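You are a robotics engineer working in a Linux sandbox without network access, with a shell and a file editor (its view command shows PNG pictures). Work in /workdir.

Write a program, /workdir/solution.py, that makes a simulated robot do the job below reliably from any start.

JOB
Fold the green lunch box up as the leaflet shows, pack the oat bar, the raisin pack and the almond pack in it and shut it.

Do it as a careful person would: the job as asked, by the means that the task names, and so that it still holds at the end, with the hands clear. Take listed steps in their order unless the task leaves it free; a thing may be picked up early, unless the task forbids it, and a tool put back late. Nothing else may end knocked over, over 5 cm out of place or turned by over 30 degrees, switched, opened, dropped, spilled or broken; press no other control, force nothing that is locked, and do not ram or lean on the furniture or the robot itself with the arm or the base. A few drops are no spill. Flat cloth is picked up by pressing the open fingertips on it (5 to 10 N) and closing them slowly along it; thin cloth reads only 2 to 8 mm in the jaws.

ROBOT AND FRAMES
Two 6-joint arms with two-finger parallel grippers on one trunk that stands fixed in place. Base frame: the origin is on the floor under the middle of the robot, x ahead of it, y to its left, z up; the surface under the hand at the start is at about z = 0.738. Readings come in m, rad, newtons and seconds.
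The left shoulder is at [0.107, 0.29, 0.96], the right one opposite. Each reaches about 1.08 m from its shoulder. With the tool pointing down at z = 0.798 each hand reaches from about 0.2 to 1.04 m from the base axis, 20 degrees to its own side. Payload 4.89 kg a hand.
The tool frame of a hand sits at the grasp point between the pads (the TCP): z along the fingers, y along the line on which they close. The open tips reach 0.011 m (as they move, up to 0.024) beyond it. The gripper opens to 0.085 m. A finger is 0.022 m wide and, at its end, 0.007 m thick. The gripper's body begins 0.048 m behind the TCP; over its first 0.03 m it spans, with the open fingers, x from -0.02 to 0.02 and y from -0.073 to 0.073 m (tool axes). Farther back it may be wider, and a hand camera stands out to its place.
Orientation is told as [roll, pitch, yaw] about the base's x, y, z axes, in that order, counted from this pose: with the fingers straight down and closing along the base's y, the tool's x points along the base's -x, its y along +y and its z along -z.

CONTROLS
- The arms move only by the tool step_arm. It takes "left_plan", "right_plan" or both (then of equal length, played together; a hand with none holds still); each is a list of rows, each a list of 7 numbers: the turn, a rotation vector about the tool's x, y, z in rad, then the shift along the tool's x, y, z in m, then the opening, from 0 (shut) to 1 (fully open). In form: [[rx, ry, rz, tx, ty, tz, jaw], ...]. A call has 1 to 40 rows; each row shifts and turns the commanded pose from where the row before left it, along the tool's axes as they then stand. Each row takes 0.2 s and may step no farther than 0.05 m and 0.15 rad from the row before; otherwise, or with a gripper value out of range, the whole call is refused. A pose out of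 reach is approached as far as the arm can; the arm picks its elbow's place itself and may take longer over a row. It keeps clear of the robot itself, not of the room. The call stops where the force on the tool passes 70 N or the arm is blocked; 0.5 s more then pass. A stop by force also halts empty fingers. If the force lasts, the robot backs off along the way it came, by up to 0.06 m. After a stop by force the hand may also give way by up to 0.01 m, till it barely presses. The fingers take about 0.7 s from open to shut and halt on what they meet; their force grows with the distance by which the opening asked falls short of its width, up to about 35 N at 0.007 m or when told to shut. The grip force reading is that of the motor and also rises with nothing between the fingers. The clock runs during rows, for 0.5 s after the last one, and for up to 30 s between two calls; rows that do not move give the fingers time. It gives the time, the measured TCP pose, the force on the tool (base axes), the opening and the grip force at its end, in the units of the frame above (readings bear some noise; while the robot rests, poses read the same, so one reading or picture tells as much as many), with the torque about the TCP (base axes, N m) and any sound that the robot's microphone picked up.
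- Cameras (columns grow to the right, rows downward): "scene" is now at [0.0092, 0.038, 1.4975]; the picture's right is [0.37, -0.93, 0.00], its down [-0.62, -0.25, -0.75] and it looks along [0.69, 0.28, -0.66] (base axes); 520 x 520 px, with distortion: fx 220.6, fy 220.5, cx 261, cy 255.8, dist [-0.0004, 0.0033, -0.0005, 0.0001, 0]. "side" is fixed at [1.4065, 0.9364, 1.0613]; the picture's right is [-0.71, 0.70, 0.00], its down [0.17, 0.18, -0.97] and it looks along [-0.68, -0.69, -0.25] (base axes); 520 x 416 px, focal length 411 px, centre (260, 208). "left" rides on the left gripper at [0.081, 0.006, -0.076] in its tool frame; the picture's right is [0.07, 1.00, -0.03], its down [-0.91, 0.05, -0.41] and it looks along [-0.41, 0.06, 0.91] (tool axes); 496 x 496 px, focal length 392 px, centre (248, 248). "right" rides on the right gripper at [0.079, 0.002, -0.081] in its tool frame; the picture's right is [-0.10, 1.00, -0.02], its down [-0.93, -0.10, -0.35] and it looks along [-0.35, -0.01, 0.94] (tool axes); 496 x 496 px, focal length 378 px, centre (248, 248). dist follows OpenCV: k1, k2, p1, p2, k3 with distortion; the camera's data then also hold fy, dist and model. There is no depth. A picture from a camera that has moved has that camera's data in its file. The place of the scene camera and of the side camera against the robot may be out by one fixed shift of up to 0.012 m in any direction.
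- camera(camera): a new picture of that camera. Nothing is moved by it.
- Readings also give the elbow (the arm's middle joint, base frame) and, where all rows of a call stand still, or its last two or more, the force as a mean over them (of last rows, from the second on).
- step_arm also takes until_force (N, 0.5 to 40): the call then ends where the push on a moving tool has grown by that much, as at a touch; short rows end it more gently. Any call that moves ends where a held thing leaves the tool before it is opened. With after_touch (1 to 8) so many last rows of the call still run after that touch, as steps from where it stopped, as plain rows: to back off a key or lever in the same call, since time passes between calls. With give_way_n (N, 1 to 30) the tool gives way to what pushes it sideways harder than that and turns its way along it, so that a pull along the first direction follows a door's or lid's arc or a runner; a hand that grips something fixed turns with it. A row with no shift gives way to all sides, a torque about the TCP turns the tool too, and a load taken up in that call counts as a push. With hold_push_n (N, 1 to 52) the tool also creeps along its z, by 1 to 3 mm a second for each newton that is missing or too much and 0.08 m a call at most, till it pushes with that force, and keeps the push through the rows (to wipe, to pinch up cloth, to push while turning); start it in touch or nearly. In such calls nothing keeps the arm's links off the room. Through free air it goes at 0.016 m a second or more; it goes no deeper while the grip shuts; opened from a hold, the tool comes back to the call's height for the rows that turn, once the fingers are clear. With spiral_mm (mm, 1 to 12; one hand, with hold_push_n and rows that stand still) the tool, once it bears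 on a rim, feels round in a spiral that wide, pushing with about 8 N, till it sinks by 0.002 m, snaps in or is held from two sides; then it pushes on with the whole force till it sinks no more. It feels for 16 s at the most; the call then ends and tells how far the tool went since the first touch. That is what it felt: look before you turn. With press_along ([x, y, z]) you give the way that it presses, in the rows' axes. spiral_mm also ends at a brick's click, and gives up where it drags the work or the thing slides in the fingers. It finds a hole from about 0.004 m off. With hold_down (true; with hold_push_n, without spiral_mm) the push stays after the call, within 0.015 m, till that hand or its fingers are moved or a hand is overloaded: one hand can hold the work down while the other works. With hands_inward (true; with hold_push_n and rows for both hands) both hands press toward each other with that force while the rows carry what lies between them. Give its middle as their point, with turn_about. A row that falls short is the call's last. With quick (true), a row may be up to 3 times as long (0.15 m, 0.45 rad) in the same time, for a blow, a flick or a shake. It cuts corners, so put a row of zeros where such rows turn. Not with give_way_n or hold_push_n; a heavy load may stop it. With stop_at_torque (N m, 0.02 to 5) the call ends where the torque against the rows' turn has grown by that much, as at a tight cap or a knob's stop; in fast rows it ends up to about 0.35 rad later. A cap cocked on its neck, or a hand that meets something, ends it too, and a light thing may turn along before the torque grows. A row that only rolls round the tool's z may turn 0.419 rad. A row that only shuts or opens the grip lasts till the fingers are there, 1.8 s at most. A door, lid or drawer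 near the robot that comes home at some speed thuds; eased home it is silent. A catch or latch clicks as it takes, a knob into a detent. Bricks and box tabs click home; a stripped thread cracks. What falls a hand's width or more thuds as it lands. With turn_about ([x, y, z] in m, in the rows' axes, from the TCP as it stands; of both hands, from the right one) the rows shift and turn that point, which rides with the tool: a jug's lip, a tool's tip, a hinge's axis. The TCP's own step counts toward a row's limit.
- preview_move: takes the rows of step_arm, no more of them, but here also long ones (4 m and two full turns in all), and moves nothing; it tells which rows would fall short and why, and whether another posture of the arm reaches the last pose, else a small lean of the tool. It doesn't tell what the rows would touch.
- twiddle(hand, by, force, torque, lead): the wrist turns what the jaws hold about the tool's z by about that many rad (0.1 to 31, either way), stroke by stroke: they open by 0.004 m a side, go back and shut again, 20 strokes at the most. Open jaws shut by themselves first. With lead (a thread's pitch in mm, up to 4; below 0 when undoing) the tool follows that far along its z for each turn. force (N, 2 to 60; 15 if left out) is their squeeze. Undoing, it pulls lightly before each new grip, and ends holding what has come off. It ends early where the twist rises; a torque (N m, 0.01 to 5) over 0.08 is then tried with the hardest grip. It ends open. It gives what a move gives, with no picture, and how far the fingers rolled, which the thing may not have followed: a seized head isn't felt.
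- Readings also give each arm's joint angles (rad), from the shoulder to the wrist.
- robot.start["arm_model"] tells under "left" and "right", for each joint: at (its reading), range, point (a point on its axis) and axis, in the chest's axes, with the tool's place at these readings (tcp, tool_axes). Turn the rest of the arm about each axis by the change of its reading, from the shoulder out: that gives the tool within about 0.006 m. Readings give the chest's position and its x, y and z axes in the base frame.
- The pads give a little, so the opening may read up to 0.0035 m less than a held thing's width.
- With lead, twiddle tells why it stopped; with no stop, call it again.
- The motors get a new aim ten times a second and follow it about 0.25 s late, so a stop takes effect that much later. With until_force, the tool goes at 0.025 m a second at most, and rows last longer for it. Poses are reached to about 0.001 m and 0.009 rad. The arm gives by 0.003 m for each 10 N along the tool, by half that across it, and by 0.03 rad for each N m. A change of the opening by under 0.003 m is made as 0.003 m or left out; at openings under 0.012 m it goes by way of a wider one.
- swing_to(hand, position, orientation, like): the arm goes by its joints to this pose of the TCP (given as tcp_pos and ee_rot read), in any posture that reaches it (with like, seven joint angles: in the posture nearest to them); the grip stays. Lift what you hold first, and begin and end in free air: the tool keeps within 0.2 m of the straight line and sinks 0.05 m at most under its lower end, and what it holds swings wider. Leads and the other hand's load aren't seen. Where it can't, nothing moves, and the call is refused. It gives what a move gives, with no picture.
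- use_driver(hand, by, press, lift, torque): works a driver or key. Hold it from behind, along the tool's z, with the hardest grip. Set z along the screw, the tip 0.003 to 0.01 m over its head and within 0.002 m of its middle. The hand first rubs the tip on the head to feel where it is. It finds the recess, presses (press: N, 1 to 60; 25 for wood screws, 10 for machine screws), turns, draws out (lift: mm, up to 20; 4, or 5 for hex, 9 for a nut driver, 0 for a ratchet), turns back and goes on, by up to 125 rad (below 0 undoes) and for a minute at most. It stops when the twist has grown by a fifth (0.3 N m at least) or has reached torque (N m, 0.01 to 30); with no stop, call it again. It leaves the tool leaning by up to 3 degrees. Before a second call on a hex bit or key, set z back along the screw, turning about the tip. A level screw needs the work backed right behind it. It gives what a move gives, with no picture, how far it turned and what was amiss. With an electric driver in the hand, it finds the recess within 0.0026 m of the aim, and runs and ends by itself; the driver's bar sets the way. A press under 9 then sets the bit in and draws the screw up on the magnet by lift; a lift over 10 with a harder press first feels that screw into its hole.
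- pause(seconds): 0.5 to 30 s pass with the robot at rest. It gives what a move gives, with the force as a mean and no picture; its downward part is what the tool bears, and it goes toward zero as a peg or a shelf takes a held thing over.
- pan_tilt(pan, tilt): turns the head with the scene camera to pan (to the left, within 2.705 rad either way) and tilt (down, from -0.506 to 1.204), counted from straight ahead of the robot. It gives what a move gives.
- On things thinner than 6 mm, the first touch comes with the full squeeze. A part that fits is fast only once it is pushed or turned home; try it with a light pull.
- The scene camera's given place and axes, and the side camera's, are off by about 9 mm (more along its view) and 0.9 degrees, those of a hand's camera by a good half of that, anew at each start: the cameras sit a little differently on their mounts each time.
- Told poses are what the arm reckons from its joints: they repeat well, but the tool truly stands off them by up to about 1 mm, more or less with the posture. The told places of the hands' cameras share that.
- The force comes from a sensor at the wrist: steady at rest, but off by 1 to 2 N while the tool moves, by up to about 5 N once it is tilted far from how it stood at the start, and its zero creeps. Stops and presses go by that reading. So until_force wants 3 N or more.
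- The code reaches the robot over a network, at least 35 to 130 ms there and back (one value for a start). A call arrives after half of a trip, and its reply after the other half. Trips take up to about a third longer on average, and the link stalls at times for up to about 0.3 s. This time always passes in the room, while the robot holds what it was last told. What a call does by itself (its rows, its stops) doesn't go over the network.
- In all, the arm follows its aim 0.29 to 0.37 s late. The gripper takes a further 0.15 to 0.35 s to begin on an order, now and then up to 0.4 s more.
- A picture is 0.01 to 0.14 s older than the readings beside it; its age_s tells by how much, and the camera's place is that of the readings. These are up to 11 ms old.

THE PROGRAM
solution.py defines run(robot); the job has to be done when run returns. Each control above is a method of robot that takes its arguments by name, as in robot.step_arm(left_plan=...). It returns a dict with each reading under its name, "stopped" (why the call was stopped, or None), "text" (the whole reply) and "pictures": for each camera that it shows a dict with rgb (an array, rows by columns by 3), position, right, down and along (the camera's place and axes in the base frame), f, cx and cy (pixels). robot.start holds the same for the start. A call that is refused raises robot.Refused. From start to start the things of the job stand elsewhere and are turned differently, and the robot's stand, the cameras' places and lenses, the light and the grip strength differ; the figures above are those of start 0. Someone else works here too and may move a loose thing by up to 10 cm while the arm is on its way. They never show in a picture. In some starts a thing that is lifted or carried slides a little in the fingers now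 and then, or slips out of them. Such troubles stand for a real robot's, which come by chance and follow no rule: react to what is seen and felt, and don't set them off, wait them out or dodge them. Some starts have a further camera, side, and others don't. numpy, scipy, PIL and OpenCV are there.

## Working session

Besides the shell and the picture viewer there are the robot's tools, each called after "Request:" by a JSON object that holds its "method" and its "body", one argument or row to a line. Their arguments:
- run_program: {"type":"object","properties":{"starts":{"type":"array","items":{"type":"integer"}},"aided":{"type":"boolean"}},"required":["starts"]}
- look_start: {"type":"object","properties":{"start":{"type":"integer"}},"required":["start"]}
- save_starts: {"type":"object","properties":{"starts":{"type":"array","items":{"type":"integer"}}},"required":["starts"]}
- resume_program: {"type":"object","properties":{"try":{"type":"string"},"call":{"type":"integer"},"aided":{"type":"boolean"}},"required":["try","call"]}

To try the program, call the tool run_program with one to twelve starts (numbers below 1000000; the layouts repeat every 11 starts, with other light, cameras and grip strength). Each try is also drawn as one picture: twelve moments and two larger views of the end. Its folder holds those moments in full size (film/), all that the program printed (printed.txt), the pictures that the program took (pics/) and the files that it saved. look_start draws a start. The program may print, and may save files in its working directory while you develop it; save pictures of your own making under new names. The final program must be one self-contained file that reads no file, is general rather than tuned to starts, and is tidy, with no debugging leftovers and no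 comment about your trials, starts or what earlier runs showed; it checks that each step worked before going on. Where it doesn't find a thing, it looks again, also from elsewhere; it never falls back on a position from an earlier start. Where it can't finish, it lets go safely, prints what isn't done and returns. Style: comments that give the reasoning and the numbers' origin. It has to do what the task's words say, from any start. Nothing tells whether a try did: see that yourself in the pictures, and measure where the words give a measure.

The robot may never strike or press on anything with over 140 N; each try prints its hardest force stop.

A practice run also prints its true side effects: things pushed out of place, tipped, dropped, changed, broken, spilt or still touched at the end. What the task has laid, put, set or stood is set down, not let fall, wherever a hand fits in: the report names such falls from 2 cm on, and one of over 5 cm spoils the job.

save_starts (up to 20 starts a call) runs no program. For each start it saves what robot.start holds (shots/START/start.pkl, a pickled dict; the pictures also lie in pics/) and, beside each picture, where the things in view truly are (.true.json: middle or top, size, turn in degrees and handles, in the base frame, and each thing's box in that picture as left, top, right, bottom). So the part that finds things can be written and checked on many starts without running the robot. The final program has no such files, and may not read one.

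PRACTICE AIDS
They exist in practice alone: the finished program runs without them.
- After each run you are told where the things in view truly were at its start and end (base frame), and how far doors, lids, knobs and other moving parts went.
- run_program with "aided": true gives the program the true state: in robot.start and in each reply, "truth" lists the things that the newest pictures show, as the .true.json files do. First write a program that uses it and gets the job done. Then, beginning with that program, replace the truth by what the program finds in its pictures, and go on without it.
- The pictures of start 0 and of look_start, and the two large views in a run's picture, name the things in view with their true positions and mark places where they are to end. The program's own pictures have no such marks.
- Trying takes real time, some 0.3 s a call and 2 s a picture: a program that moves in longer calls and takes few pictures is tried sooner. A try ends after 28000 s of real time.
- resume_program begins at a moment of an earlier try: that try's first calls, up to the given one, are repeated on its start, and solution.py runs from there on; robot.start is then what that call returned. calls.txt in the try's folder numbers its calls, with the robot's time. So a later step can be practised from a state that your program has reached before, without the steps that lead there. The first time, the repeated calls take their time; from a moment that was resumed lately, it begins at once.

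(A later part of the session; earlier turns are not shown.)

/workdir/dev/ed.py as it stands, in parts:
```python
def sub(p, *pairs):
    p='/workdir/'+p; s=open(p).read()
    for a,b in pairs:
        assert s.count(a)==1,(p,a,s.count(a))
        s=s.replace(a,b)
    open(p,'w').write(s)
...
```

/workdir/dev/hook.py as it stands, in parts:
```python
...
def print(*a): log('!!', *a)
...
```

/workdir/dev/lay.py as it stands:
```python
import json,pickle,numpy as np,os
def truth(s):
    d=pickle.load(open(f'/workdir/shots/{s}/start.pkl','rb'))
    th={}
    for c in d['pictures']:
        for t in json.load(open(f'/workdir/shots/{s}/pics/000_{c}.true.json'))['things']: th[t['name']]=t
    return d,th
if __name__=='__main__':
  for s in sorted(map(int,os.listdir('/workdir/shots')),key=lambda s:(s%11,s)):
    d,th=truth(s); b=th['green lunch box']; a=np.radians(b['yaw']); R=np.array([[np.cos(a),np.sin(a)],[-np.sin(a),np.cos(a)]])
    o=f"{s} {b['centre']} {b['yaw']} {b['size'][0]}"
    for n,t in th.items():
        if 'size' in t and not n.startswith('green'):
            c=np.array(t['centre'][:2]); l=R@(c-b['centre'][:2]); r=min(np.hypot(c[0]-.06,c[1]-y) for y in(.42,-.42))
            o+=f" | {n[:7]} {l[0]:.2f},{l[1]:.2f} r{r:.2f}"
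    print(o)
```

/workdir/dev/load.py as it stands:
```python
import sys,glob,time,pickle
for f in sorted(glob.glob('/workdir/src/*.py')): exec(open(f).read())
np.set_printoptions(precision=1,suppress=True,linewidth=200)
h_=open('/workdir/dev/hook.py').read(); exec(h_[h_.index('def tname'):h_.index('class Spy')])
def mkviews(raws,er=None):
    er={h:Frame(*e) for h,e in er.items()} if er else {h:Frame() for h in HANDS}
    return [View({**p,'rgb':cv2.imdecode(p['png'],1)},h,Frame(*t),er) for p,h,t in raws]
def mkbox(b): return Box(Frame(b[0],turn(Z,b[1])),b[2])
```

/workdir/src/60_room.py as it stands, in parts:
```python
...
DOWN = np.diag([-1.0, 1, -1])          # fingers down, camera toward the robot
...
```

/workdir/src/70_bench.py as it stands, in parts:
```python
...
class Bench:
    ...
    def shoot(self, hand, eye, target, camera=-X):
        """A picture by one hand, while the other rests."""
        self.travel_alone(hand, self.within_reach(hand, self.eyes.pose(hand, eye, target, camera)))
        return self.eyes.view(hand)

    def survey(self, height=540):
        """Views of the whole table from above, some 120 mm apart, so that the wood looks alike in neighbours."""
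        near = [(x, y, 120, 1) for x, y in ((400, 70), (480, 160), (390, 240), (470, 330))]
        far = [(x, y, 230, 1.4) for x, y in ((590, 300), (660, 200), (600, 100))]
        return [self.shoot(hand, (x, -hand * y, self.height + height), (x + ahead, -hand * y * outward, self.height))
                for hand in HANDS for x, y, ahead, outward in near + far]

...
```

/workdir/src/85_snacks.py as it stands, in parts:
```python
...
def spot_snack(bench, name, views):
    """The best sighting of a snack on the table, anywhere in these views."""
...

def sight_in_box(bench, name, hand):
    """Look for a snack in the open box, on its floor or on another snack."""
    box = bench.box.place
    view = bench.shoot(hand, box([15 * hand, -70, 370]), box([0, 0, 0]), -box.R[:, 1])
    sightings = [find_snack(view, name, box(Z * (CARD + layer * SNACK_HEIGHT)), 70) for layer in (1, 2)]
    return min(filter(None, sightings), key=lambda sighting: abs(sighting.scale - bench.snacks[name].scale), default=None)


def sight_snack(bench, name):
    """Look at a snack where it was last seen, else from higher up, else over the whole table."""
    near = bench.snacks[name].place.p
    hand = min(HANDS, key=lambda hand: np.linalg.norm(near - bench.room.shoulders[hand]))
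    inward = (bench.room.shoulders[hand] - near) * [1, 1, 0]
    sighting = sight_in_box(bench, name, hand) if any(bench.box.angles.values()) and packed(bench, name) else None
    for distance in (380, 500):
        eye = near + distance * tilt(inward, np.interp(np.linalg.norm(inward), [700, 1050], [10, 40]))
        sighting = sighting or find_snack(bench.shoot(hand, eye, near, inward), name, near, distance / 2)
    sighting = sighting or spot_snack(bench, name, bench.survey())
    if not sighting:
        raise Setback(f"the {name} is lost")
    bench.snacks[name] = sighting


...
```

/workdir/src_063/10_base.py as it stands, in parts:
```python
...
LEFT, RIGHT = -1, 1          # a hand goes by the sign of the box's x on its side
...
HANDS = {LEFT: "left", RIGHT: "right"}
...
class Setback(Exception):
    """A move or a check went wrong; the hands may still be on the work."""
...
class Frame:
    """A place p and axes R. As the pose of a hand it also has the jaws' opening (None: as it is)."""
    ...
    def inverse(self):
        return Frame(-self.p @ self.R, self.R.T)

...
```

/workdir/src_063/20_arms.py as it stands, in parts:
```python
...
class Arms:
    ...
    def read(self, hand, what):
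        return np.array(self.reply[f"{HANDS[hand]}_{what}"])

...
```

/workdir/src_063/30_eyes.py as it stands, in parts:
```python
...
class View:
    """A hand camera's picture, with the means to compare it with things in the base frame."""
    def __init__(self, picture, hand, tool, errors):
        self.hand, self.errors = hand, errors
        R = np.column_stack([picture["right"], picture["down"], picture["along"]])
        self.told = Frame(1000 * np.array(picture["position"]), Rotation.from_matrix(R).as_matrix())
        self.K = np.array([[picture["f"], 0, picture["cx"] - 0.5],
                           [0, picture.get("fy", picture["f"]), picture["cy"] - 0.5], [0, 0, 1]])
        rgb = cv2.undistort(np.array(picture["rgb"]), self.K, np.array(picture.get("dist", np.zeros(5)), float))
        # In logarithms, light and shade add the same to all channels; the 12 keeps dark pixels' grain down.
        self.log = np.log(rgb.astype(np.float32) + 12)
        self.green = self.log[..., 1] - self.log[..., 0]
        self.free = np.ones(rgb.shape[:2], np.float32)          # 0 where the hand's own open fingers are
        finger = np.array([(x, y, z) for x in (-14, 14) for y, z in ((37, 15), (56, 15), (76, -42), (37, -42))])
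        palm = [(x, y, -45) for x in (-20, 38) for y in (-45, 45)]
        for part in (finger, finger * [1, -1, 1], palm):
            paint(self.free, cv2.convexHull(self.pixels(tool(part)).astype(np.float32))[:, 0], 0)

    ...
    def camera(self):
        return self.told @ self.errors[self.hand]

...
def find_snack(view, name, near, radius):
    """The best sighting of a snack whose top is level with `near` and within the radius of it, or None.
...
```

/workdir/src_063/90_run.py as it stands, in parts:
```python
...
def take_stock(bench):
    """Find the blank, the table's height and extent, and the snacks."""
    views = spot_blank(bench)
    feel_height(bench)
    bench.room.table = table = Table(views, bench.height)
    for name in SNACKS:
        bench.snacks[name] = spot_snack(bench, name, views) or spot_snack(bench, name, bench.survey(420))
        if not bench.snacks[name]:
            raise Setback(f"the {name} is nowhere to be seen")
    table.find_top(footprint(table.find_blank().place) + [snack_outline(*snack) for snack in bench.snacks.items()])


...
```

```bash
cd /workdir && cp -r src src_064
python3 - <<'E'
exec(open('/workdir/dev/load.py').read()); import json
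T=[]; P=np.array([1115,498,755.])
for j in sorted(glob.glob('runs/064_start142/pics/*.json')):
    if 'left' not in j and 'right' not in j: continue
    c=json.load(open(j)); im=cv2.imread(j[:-5]+'.png')
    R=np.column_stack([c['right'],c['down'],c['along']]); q=(P-1000*np.array(c['position']))@R; u=q[:2]/q[2]*c['f']+[c['cx'],c['cy']]
    if q[2]>0 and (u>0).all() and (u<496).all():
        print(j[-14:],u.round(),int(q[2])); T.append(cv2.resize(cv2.getRectSubPix(im,(100,100),tuple(map(float,u))),None,fx=2,fy=2))
print(list(c)); cv2.imwrite('/tmp/a.png',np.hstack(T[:8]))
E
```

```text
/017_left.json [294. 406.] 713
/019_left.json [378. 368.] 694
/022_left.json [456. 400.] 708
/048_left.json [321. 457.] 612
/050_left.json [334. 476.] 564
/063_left.json [300. 415.] 636
/065_left.json [392. 373.] 615
/068_left.json [483. 405.] 631
['position', 'right', 'down', 'along', 'f', 'cx', 'cy', 'age_s']
```

View /tmp/a.png

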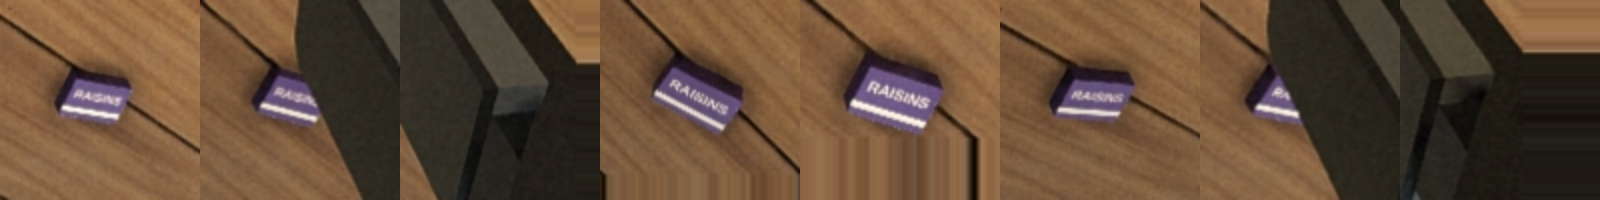

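```bash
cd /workdir && cat > dev/picviews.py <<'E'
exec(open('/workdir/dev/load.py').read()); import json
MOUNT={LEFT:Frame([81,6,-76],Rotation.from_matrix(np.column_stack([[.07,1,-.03],[-.91,.05,-.41],[-.41,.06,.91]])).as_matrix()),RIGHT:Frame([79,2,-81],Rotation.from_matrix(np.column_stack([[-.1,1,-.02],[-.93,-.1,-.35],[-.35,-.01,.94]])).as_matrix())}
def picview(j):
    c=json.load(open(j)); c['rgb']=cv2.imread(j[:-5]+'.png')[...,::-1]; h=LEFT if 'left' in j else RIGHT
    cam=Frame(1000*np.array(c['position']),Rotation.from_matrix(np.column_stack([c['right'],c['down'],c['along']])).as_matrix())
    return View(c,h,cam@MOUNT[h].inverse(),{k:Frame() for k in HANDS})
E
python3 - <<'E'
exec(open('/workdir/dev/picviews.py').read())
P=np.array([1115,498,755.])
for n in ('017','048','063'):
    v=picview(f'runs/064_start142/pics/{n}_left.json'); eye,along=v.camera.p,v.camera.R[:,2]; c=eye+along*(755-eye[2])/along[2]
    r=[find_snack(v,'raisin pack',a,b) for a,b in((P,60),(P,380),(c,380),(c,480))]
    print(n,int(np.linalg.norm(c-P)),[s and (round(s.score,2),round(s.scale,2)) for s in r])
E
cat dev/test_snack.py
```

```text
017 313 [(np.float32(0.97), np.float64(0.98)), (np.float32(0.97), np.float64(0.98)), (np.float32(0.97), np.float64(0.98)), (np.float32(0.97), np.float64(0.98))]
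048 343 [(np.float32(0.97), np.float64(0.99)), (np.float32(0.97), np.float64(0.99)), (np.float32(0.97), np.float64(0.99)), (np.float32(0.97), np.float64(0.99))]
063 314 [(np.float32(0.96), np.float64(0.98)), (np.float32(0.96), np.float64(0.98)), (np.float32(0.96), np.float64(0.98)), (np.float32(0.96), np.float64(0.98))]
import sys,glob,time; sys.path.insert(0,'/workdir/dev')
from lay import *
from multiprocessing import Pool
for f in sorted(glob.glob('/workdir/src/*.py')): exec(open(f).read())
cv2.setNumThreads(1)
def one(s):
    d,th=truth(s); o=[]
    for h,c in HANDS.items():
        tool=Frame(1000*np.array(d[c+'_tcp_pos']),np.diag([-1.,1,-1])); v=View(d['pictures'][c],h,tool,{h:Frame()})
        for n in SNACKS:
            t=th[n]; p=1000*np.array([*t['centre'][:2],t['foot_top_z'][1]]); F=Frame(p,turn(Z,t['yaw']))
            q=v.pixels(F([(a*500*t['size'][0],b*500*t['size'][1],0) for a in(-1,1) for b in(-1,1)])).astype(int)
            vis=sum(0<=a<496 and 0<=b<496 and v.free[b,a]>0 for a,b in q)
            r=find_snack(v,n,[tool.p[0]+150,tool.p[1],p[2]],400)
            if r: e=F.inverse()@r.place; o.append((s,c,n,vis,round(e.p[0]),round(e.p[1]),round(e.yaw),round(r.scale*SNACKS[n].length-1000*t['size'][0]),round(float(r.score),2)))
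            elif vis==4: o.append((s,c,n,'MISS',round(np.linalg.norm(p-v.camera.p))))
    return o
if __name__=='__main__':
    t=time.time(); R=sum(Pool().map(one,sorted(map(int,os.listdir('/workdir/shots')))),[]); print(time.time()-t,os.cpu_count())
    ok=[r for r in R if r[3]!='MISS' and max(map(abs,r[4:7]))<22]
    print(len(ok),'err sd',np.std([r[4:8] for r in ok],0),'mean',np.mean([r[4:8] for r in ok],0),'score',np.percentile([r[8] for r in ok],[0,5,25,50]))
    for r in R:
        if r not in ok: print(r)
```

Request:
{"method": "save_starts", "body": {
  "starts": [142]
}}

```text
shots/142: start.pkl, pics/000_scene.true.json, pics/000_right.true.json, pics/000_left.true.json, pics/000_side.true.json
```

```bash
cd /workdir && sed -n 30,42p runs/064_start142/calls.txt | tr '\n' ';'; python3 - <<'E'
exec(open('/workdir/dev/picviews.py').read())
d=pickle.load(open('shots/142/start.pkl','rb')); c=d['pictures']['left']
tool=Frame(1000*np.array(d['left_tcp_pos']),Rotation.from_euler('xyz',d['left_ee_rot']).as_matrix()@DOWN)
MOUNT[LEFT]=tool.inverse()@View(c,LEFT,tool,{LEFT:Frame()}).told; print(MOUNT[LEFT].p,100*MOUNT[LEFT].R[:,2])
P=np.array([1115,498,755.]); T=[]
for n in ('017','048','063'):
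    v=picview(f'runs/064_start142/pics/{n}_left.json'); eye,along=v.camera.p,v.camera.R[:,2]
    r=[find_snack(v,'raisin pack',eye+along*(z-eye[2])/along[2],380) for z in (753,754,755,756,757,780)]
    print(n,[s and (round(float(s.score),2)) for s in r]); T.append(((np.exp(v.log)-12)*(.5+.5*v.free[...,None])+60*(1-v.free[...,None])).astype('uint8')[...,::-1])
cv2.imwrite('/tmp/a.png',np.hstack(T[:2]))
E
```

```text
30 44.6 s step_arm;31 44.7 s camera;32 47.1 s step_arm;33 47.3 s camera;34 52.1 s step_arm;35 57.0 s step_arm;36 61.2 s step_arm;37 65.1 s step_arm;38 65.2 s camera;39 67.8 s step_arm;40 67.9 s camera;41 81.1 s step_arm;42 81.2 s camera;[ 79.9   4.2 -77.3] [-50.8   2.5  86.1]
017 [None, None, None, None, None, None]
048 [None, None, None, None, None, None]
063 [None, None, None, None, None, None]
```

View /tmp/a.png

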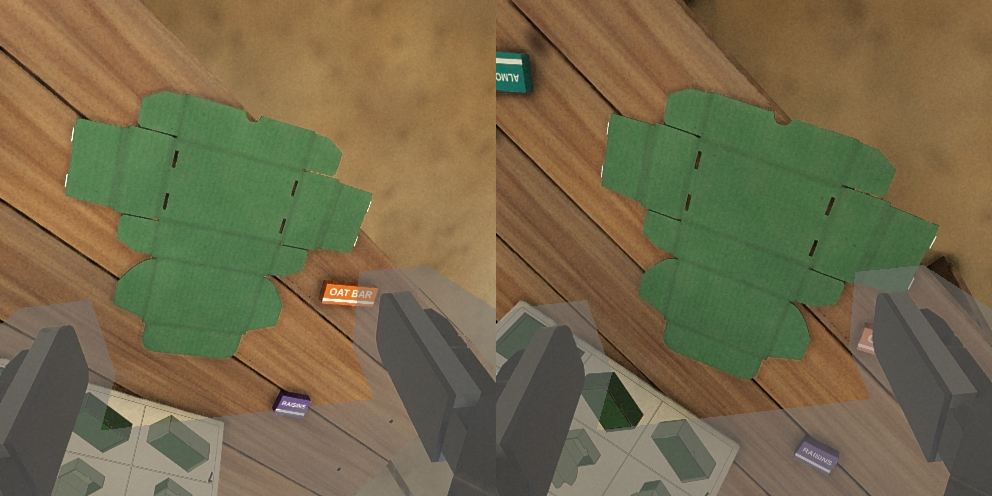

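```bash
cd /workdir && python3 - <<'E'
exec(open('/workdir/dev/ed.py').read())
sub('src/30_eyes.py',("for x in (-20, 38) for y in (-45, 45)]","for x in (-24, 24) for y in (-45, 45)]"))
sub('src/70_bench.py',("def survey(self, height=540):","def survey(self, height, camera=-X):"),
("""        return [self.shoot(hand, (x, -hand * y, self.height + height), (x + ahead, -hand * y * outward, self.height))
                for hand in HANDS for x, y, ahead, outward in near + far]""","""        return [self.shoot(hand, (x, -hand * y, self.height + height), (x + ahead, -hand * y * out, self.height), camera)
                for hand in HANDS for x, y, ahead, out in near + far]"""))
sub('src/85_snacks.py',('''def sight_in_box(''','''def search_snack(bench, name):
    """Search the whole table anew. The fingers hide a part of each picture, so the hands turn one way, then the other."""
    for camera in (Y, -Y):
        sighting = spot_snack(bench, name, bench.survey(480, camera))
        if sighting:
            return sighting
    raise Setback(f"the {name} is nowhere to be seen")


def sight_in_box('''),('''    sighting = sighting or spot_snack(bench, name, bench.survey())
    if not sighting:
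        raise Setback(f"the {name} is lost")
    bench.snacks[name] = sighting
''','''    bench.snacks[name] = sighting or search_snack(bench, name)
'''))
sub('src/90_run.py',('''or spot_snack(bench, name, bench.survey(420))
        if not bench.snacks[name]:
            raise Setback(f"the {name} is nowhere to be seen")
''','''or search_snack(bench, name)
'''))
E
for d in 057 058 059 060; do echo == $d; cut -c1-420 runs/${d}_start102/log.txt | head -12; done
```

```text
== 057
0.0412 0.1
   >> 4 ['heard: crack']
36.8:37.3/0(1.7s) 33.8:34.5/0(1.3s) 30.8:28.3/24(1.4s) 27.8:37.5/0(2.0s) 40.8:40.7/0(1.3s)
37.1:37.5/0(1.3s) 34.1:34.7/0(1.3s) 31.1:31.5/0(1.3s) 28.1:28.3/0(1.3s) 41.1:41.6/0(1.7s)
37.4:37.5/0(1.9s) 34.4:34.5/0(1.3s) 31.4:31.5/0(1.3s) 28.4:28.3/0(1.3s) 41.4:41.6/0(1.7s)
37.7:37.5/0(1.4s) 34.7:34.5/0(1.3s) 31.7:31.5/0(1.3s) 28.7:28.3/0(1.3s) 41.7:41.6/0(1.7s)
38.0:38.4/0(1.3s) 35.0:35.7/0(1.3s) 32.0:31.5/0(1.3s) 29.0:28.3/0(1.3s) 42.0:42.3/0(1.7s)
38.3:38.4/0(1.5s) 35.3:35.7/0(1.3s) 32.3:32.4/0(1.3s) 29.3:29.7/0(1.3s) 42.3:42.3/0(1.7s)
36.5:36.3/0(1.5s) 33.5:33.6/0(1.3s) 30.5:30.4/0(1.3s) 27.5:28.1/1(1.3s) 40.5:40.7/0(1.7s)
36.2:36.8/0(1.5s) 33.2:33.6/0(1.3s) 30.2:30.8/0(1.3s) 27.2:27.6/0(1.3s) 40.2:40.7/0(1.7s)
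35.9:35.7/0(1.7s) 32.9:32.9/0(1.3s) 29.9:29.7/0(1.3s) 26.9:27.6/2(2.0s) 39.9:40.5/0(1.6s)
35.6:35.2/0(1.5s) 32.6:32.4/0(1.4s) 29.6:29.2/0(1.3s) 26.6:27.6/3(1.3s) 39.6:39.1/0(1.7s)
== 058
   >> 4 ['heard: crack']
first 36.8:37.3/0(1.7) 33.8:34.5/0(1.3) 30.8:28.3/24(1.4) 27.8:37.5/0(2.0)
A 0
B 0
C 24.6:26.0/6(3.0)
C 24.3:26.0/7(1.7)
C 24.2:26.0/8(2.4)
C 3
== 059
first 33.8:34.5/0(1.3)[0.1 0.7 0.9] 30.8:28.3/24(1.4)[-0.5  1.3  3.1]
   None None None None [0.582, -0.045, 0.744] 112.0 0
   None None None None [0.582, -0.045, 0.744] 112.0 0
   None None None None [0.582, -0.045, 0.744] 112.0 0
   None None None None [0.582, -0.045, 0.744] 112.0 0
   148.3 0.0313 0.1 [-0.1, 0.5, 0.8] [0.582, -0.045, 0.744] 112.0 0
   149.4 0.0313 0.2 [0.1, 0.4, 0.7] [0.582, -0.045, 0.744] 112.0 0
   150.4 0.0313 0.0 [0.2, 0.4, 0.7] [0.582, -0.045, 0.744] 112.0 0
   151.5 0.0313 0.1 [0.2, 0.3, 0.7] [0.582, -0.045, 0.744] 112.0 0
A 0
B 32.8:32.9/0(1.3)[ 0.2  1.3 -0.1] 29.2:29.7/2(1.3)[0.2 1.6 0. ]
   None None None None [0.581, -0.046, 0.744] 112.0 0
== 060
A 42.6:2,2,2,1/42.8 42.4:0,1,0,1/43.2 42.3:2,3,2,3/42.8 42.1:1,1,0,1/43.2 42.0:3,3,3,3/42.8 41.8:4,4,3,4/42.8 41.7:4,4,4,4/42.8 41.5:4,4,4,4/42.8 41.4:4,4,4,4/42.8 41.2:3,4,4,3/42.8 41.1:5,5,5,5/42.8 40.9:4,5,5,5/42.8 40.8:7,7,7,7/42.8 40.6:8,8,7,8/42.8 40.5:7,8,8,8/42.8 40.3:8,8,7,8/42.8 40.2:8,10,9,9/42.8 40.0:9,9,9,10/42.8 39.9:9,9,9,9/42.8 39.8:9,10,10,10/42.3
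C 42.6:0,0,0,0/43.2 42.4:2,3,2,2/42.8 42.3:1,1,1,1/42.8 42.1:3,2,3,2/42.8 42.0:3,4,3,4/42.8 41.8:4,4,3,4/42.8 41.7:3,4,4,4/42.8 41.5:4,4,4,4/42.8 41.4:4,4,4,4/42.8 41.2:4,4,4,4/42.8 41.1:5,5,5,5/42.8 40.9:5,5,5,5/42.8 40.8:7,7,7,7/42.8 40.6:8,8,8,7/42.8 40.5:7,8,8,8/42.8 40.3:8,7,8,8/42.8 40.2:8,8,7,8/42.8 40.0:8,8,8,8/42.8 39.9:10,10,11,10/42.3 39.8:11,11,11,11/42.3
M 42.6:0,1,0,0/43.2 42.4:0,0,0,0/43.2 42.3:2,2,2,3/42.8 42.1:1,1,1,1/42.8 42.0:2,3,3,2/42.8 41.8:4,3,4,3/42.8 41.7:4,3,4,4/42.8 41.5:4,4,3,3/42.8 41.4:4,4,4,4/42.8 41.2:4,4,4,4/42.8 41.1:5,5,5,5/42.8 40.9:5,5,5,5/42.8 40.8:7,7,7,7/42.8 40.6:7,7,7,8/42.8 40.5:8,8,8,7/42.8 40.3:8,8,8,7/42.8 40.2:8,7,8,8/42.8 40.0:8,8,8,8/42.8 39.9:11,10,11,11/42.3 39.8:11,11,11,10/42.3
```

```bash
cd /workdir && ls && wc -l src/*.py
```

```text
__pycache__
dev
pics
runs
shots
solution.py
src
src_054
src_063
src_064
start0
  147 src/10_base.py
  105 src/20_arms.py
  141 src/30_eyes.py
  233 src/40_box.py
  254 src/50_strokes.py
  187 src/60_room.py
   95 src/70_bench.py
  290 src/80_fold.py
  256 src/85_snacks.py
   44 src/90_run.py
 1752 total
```

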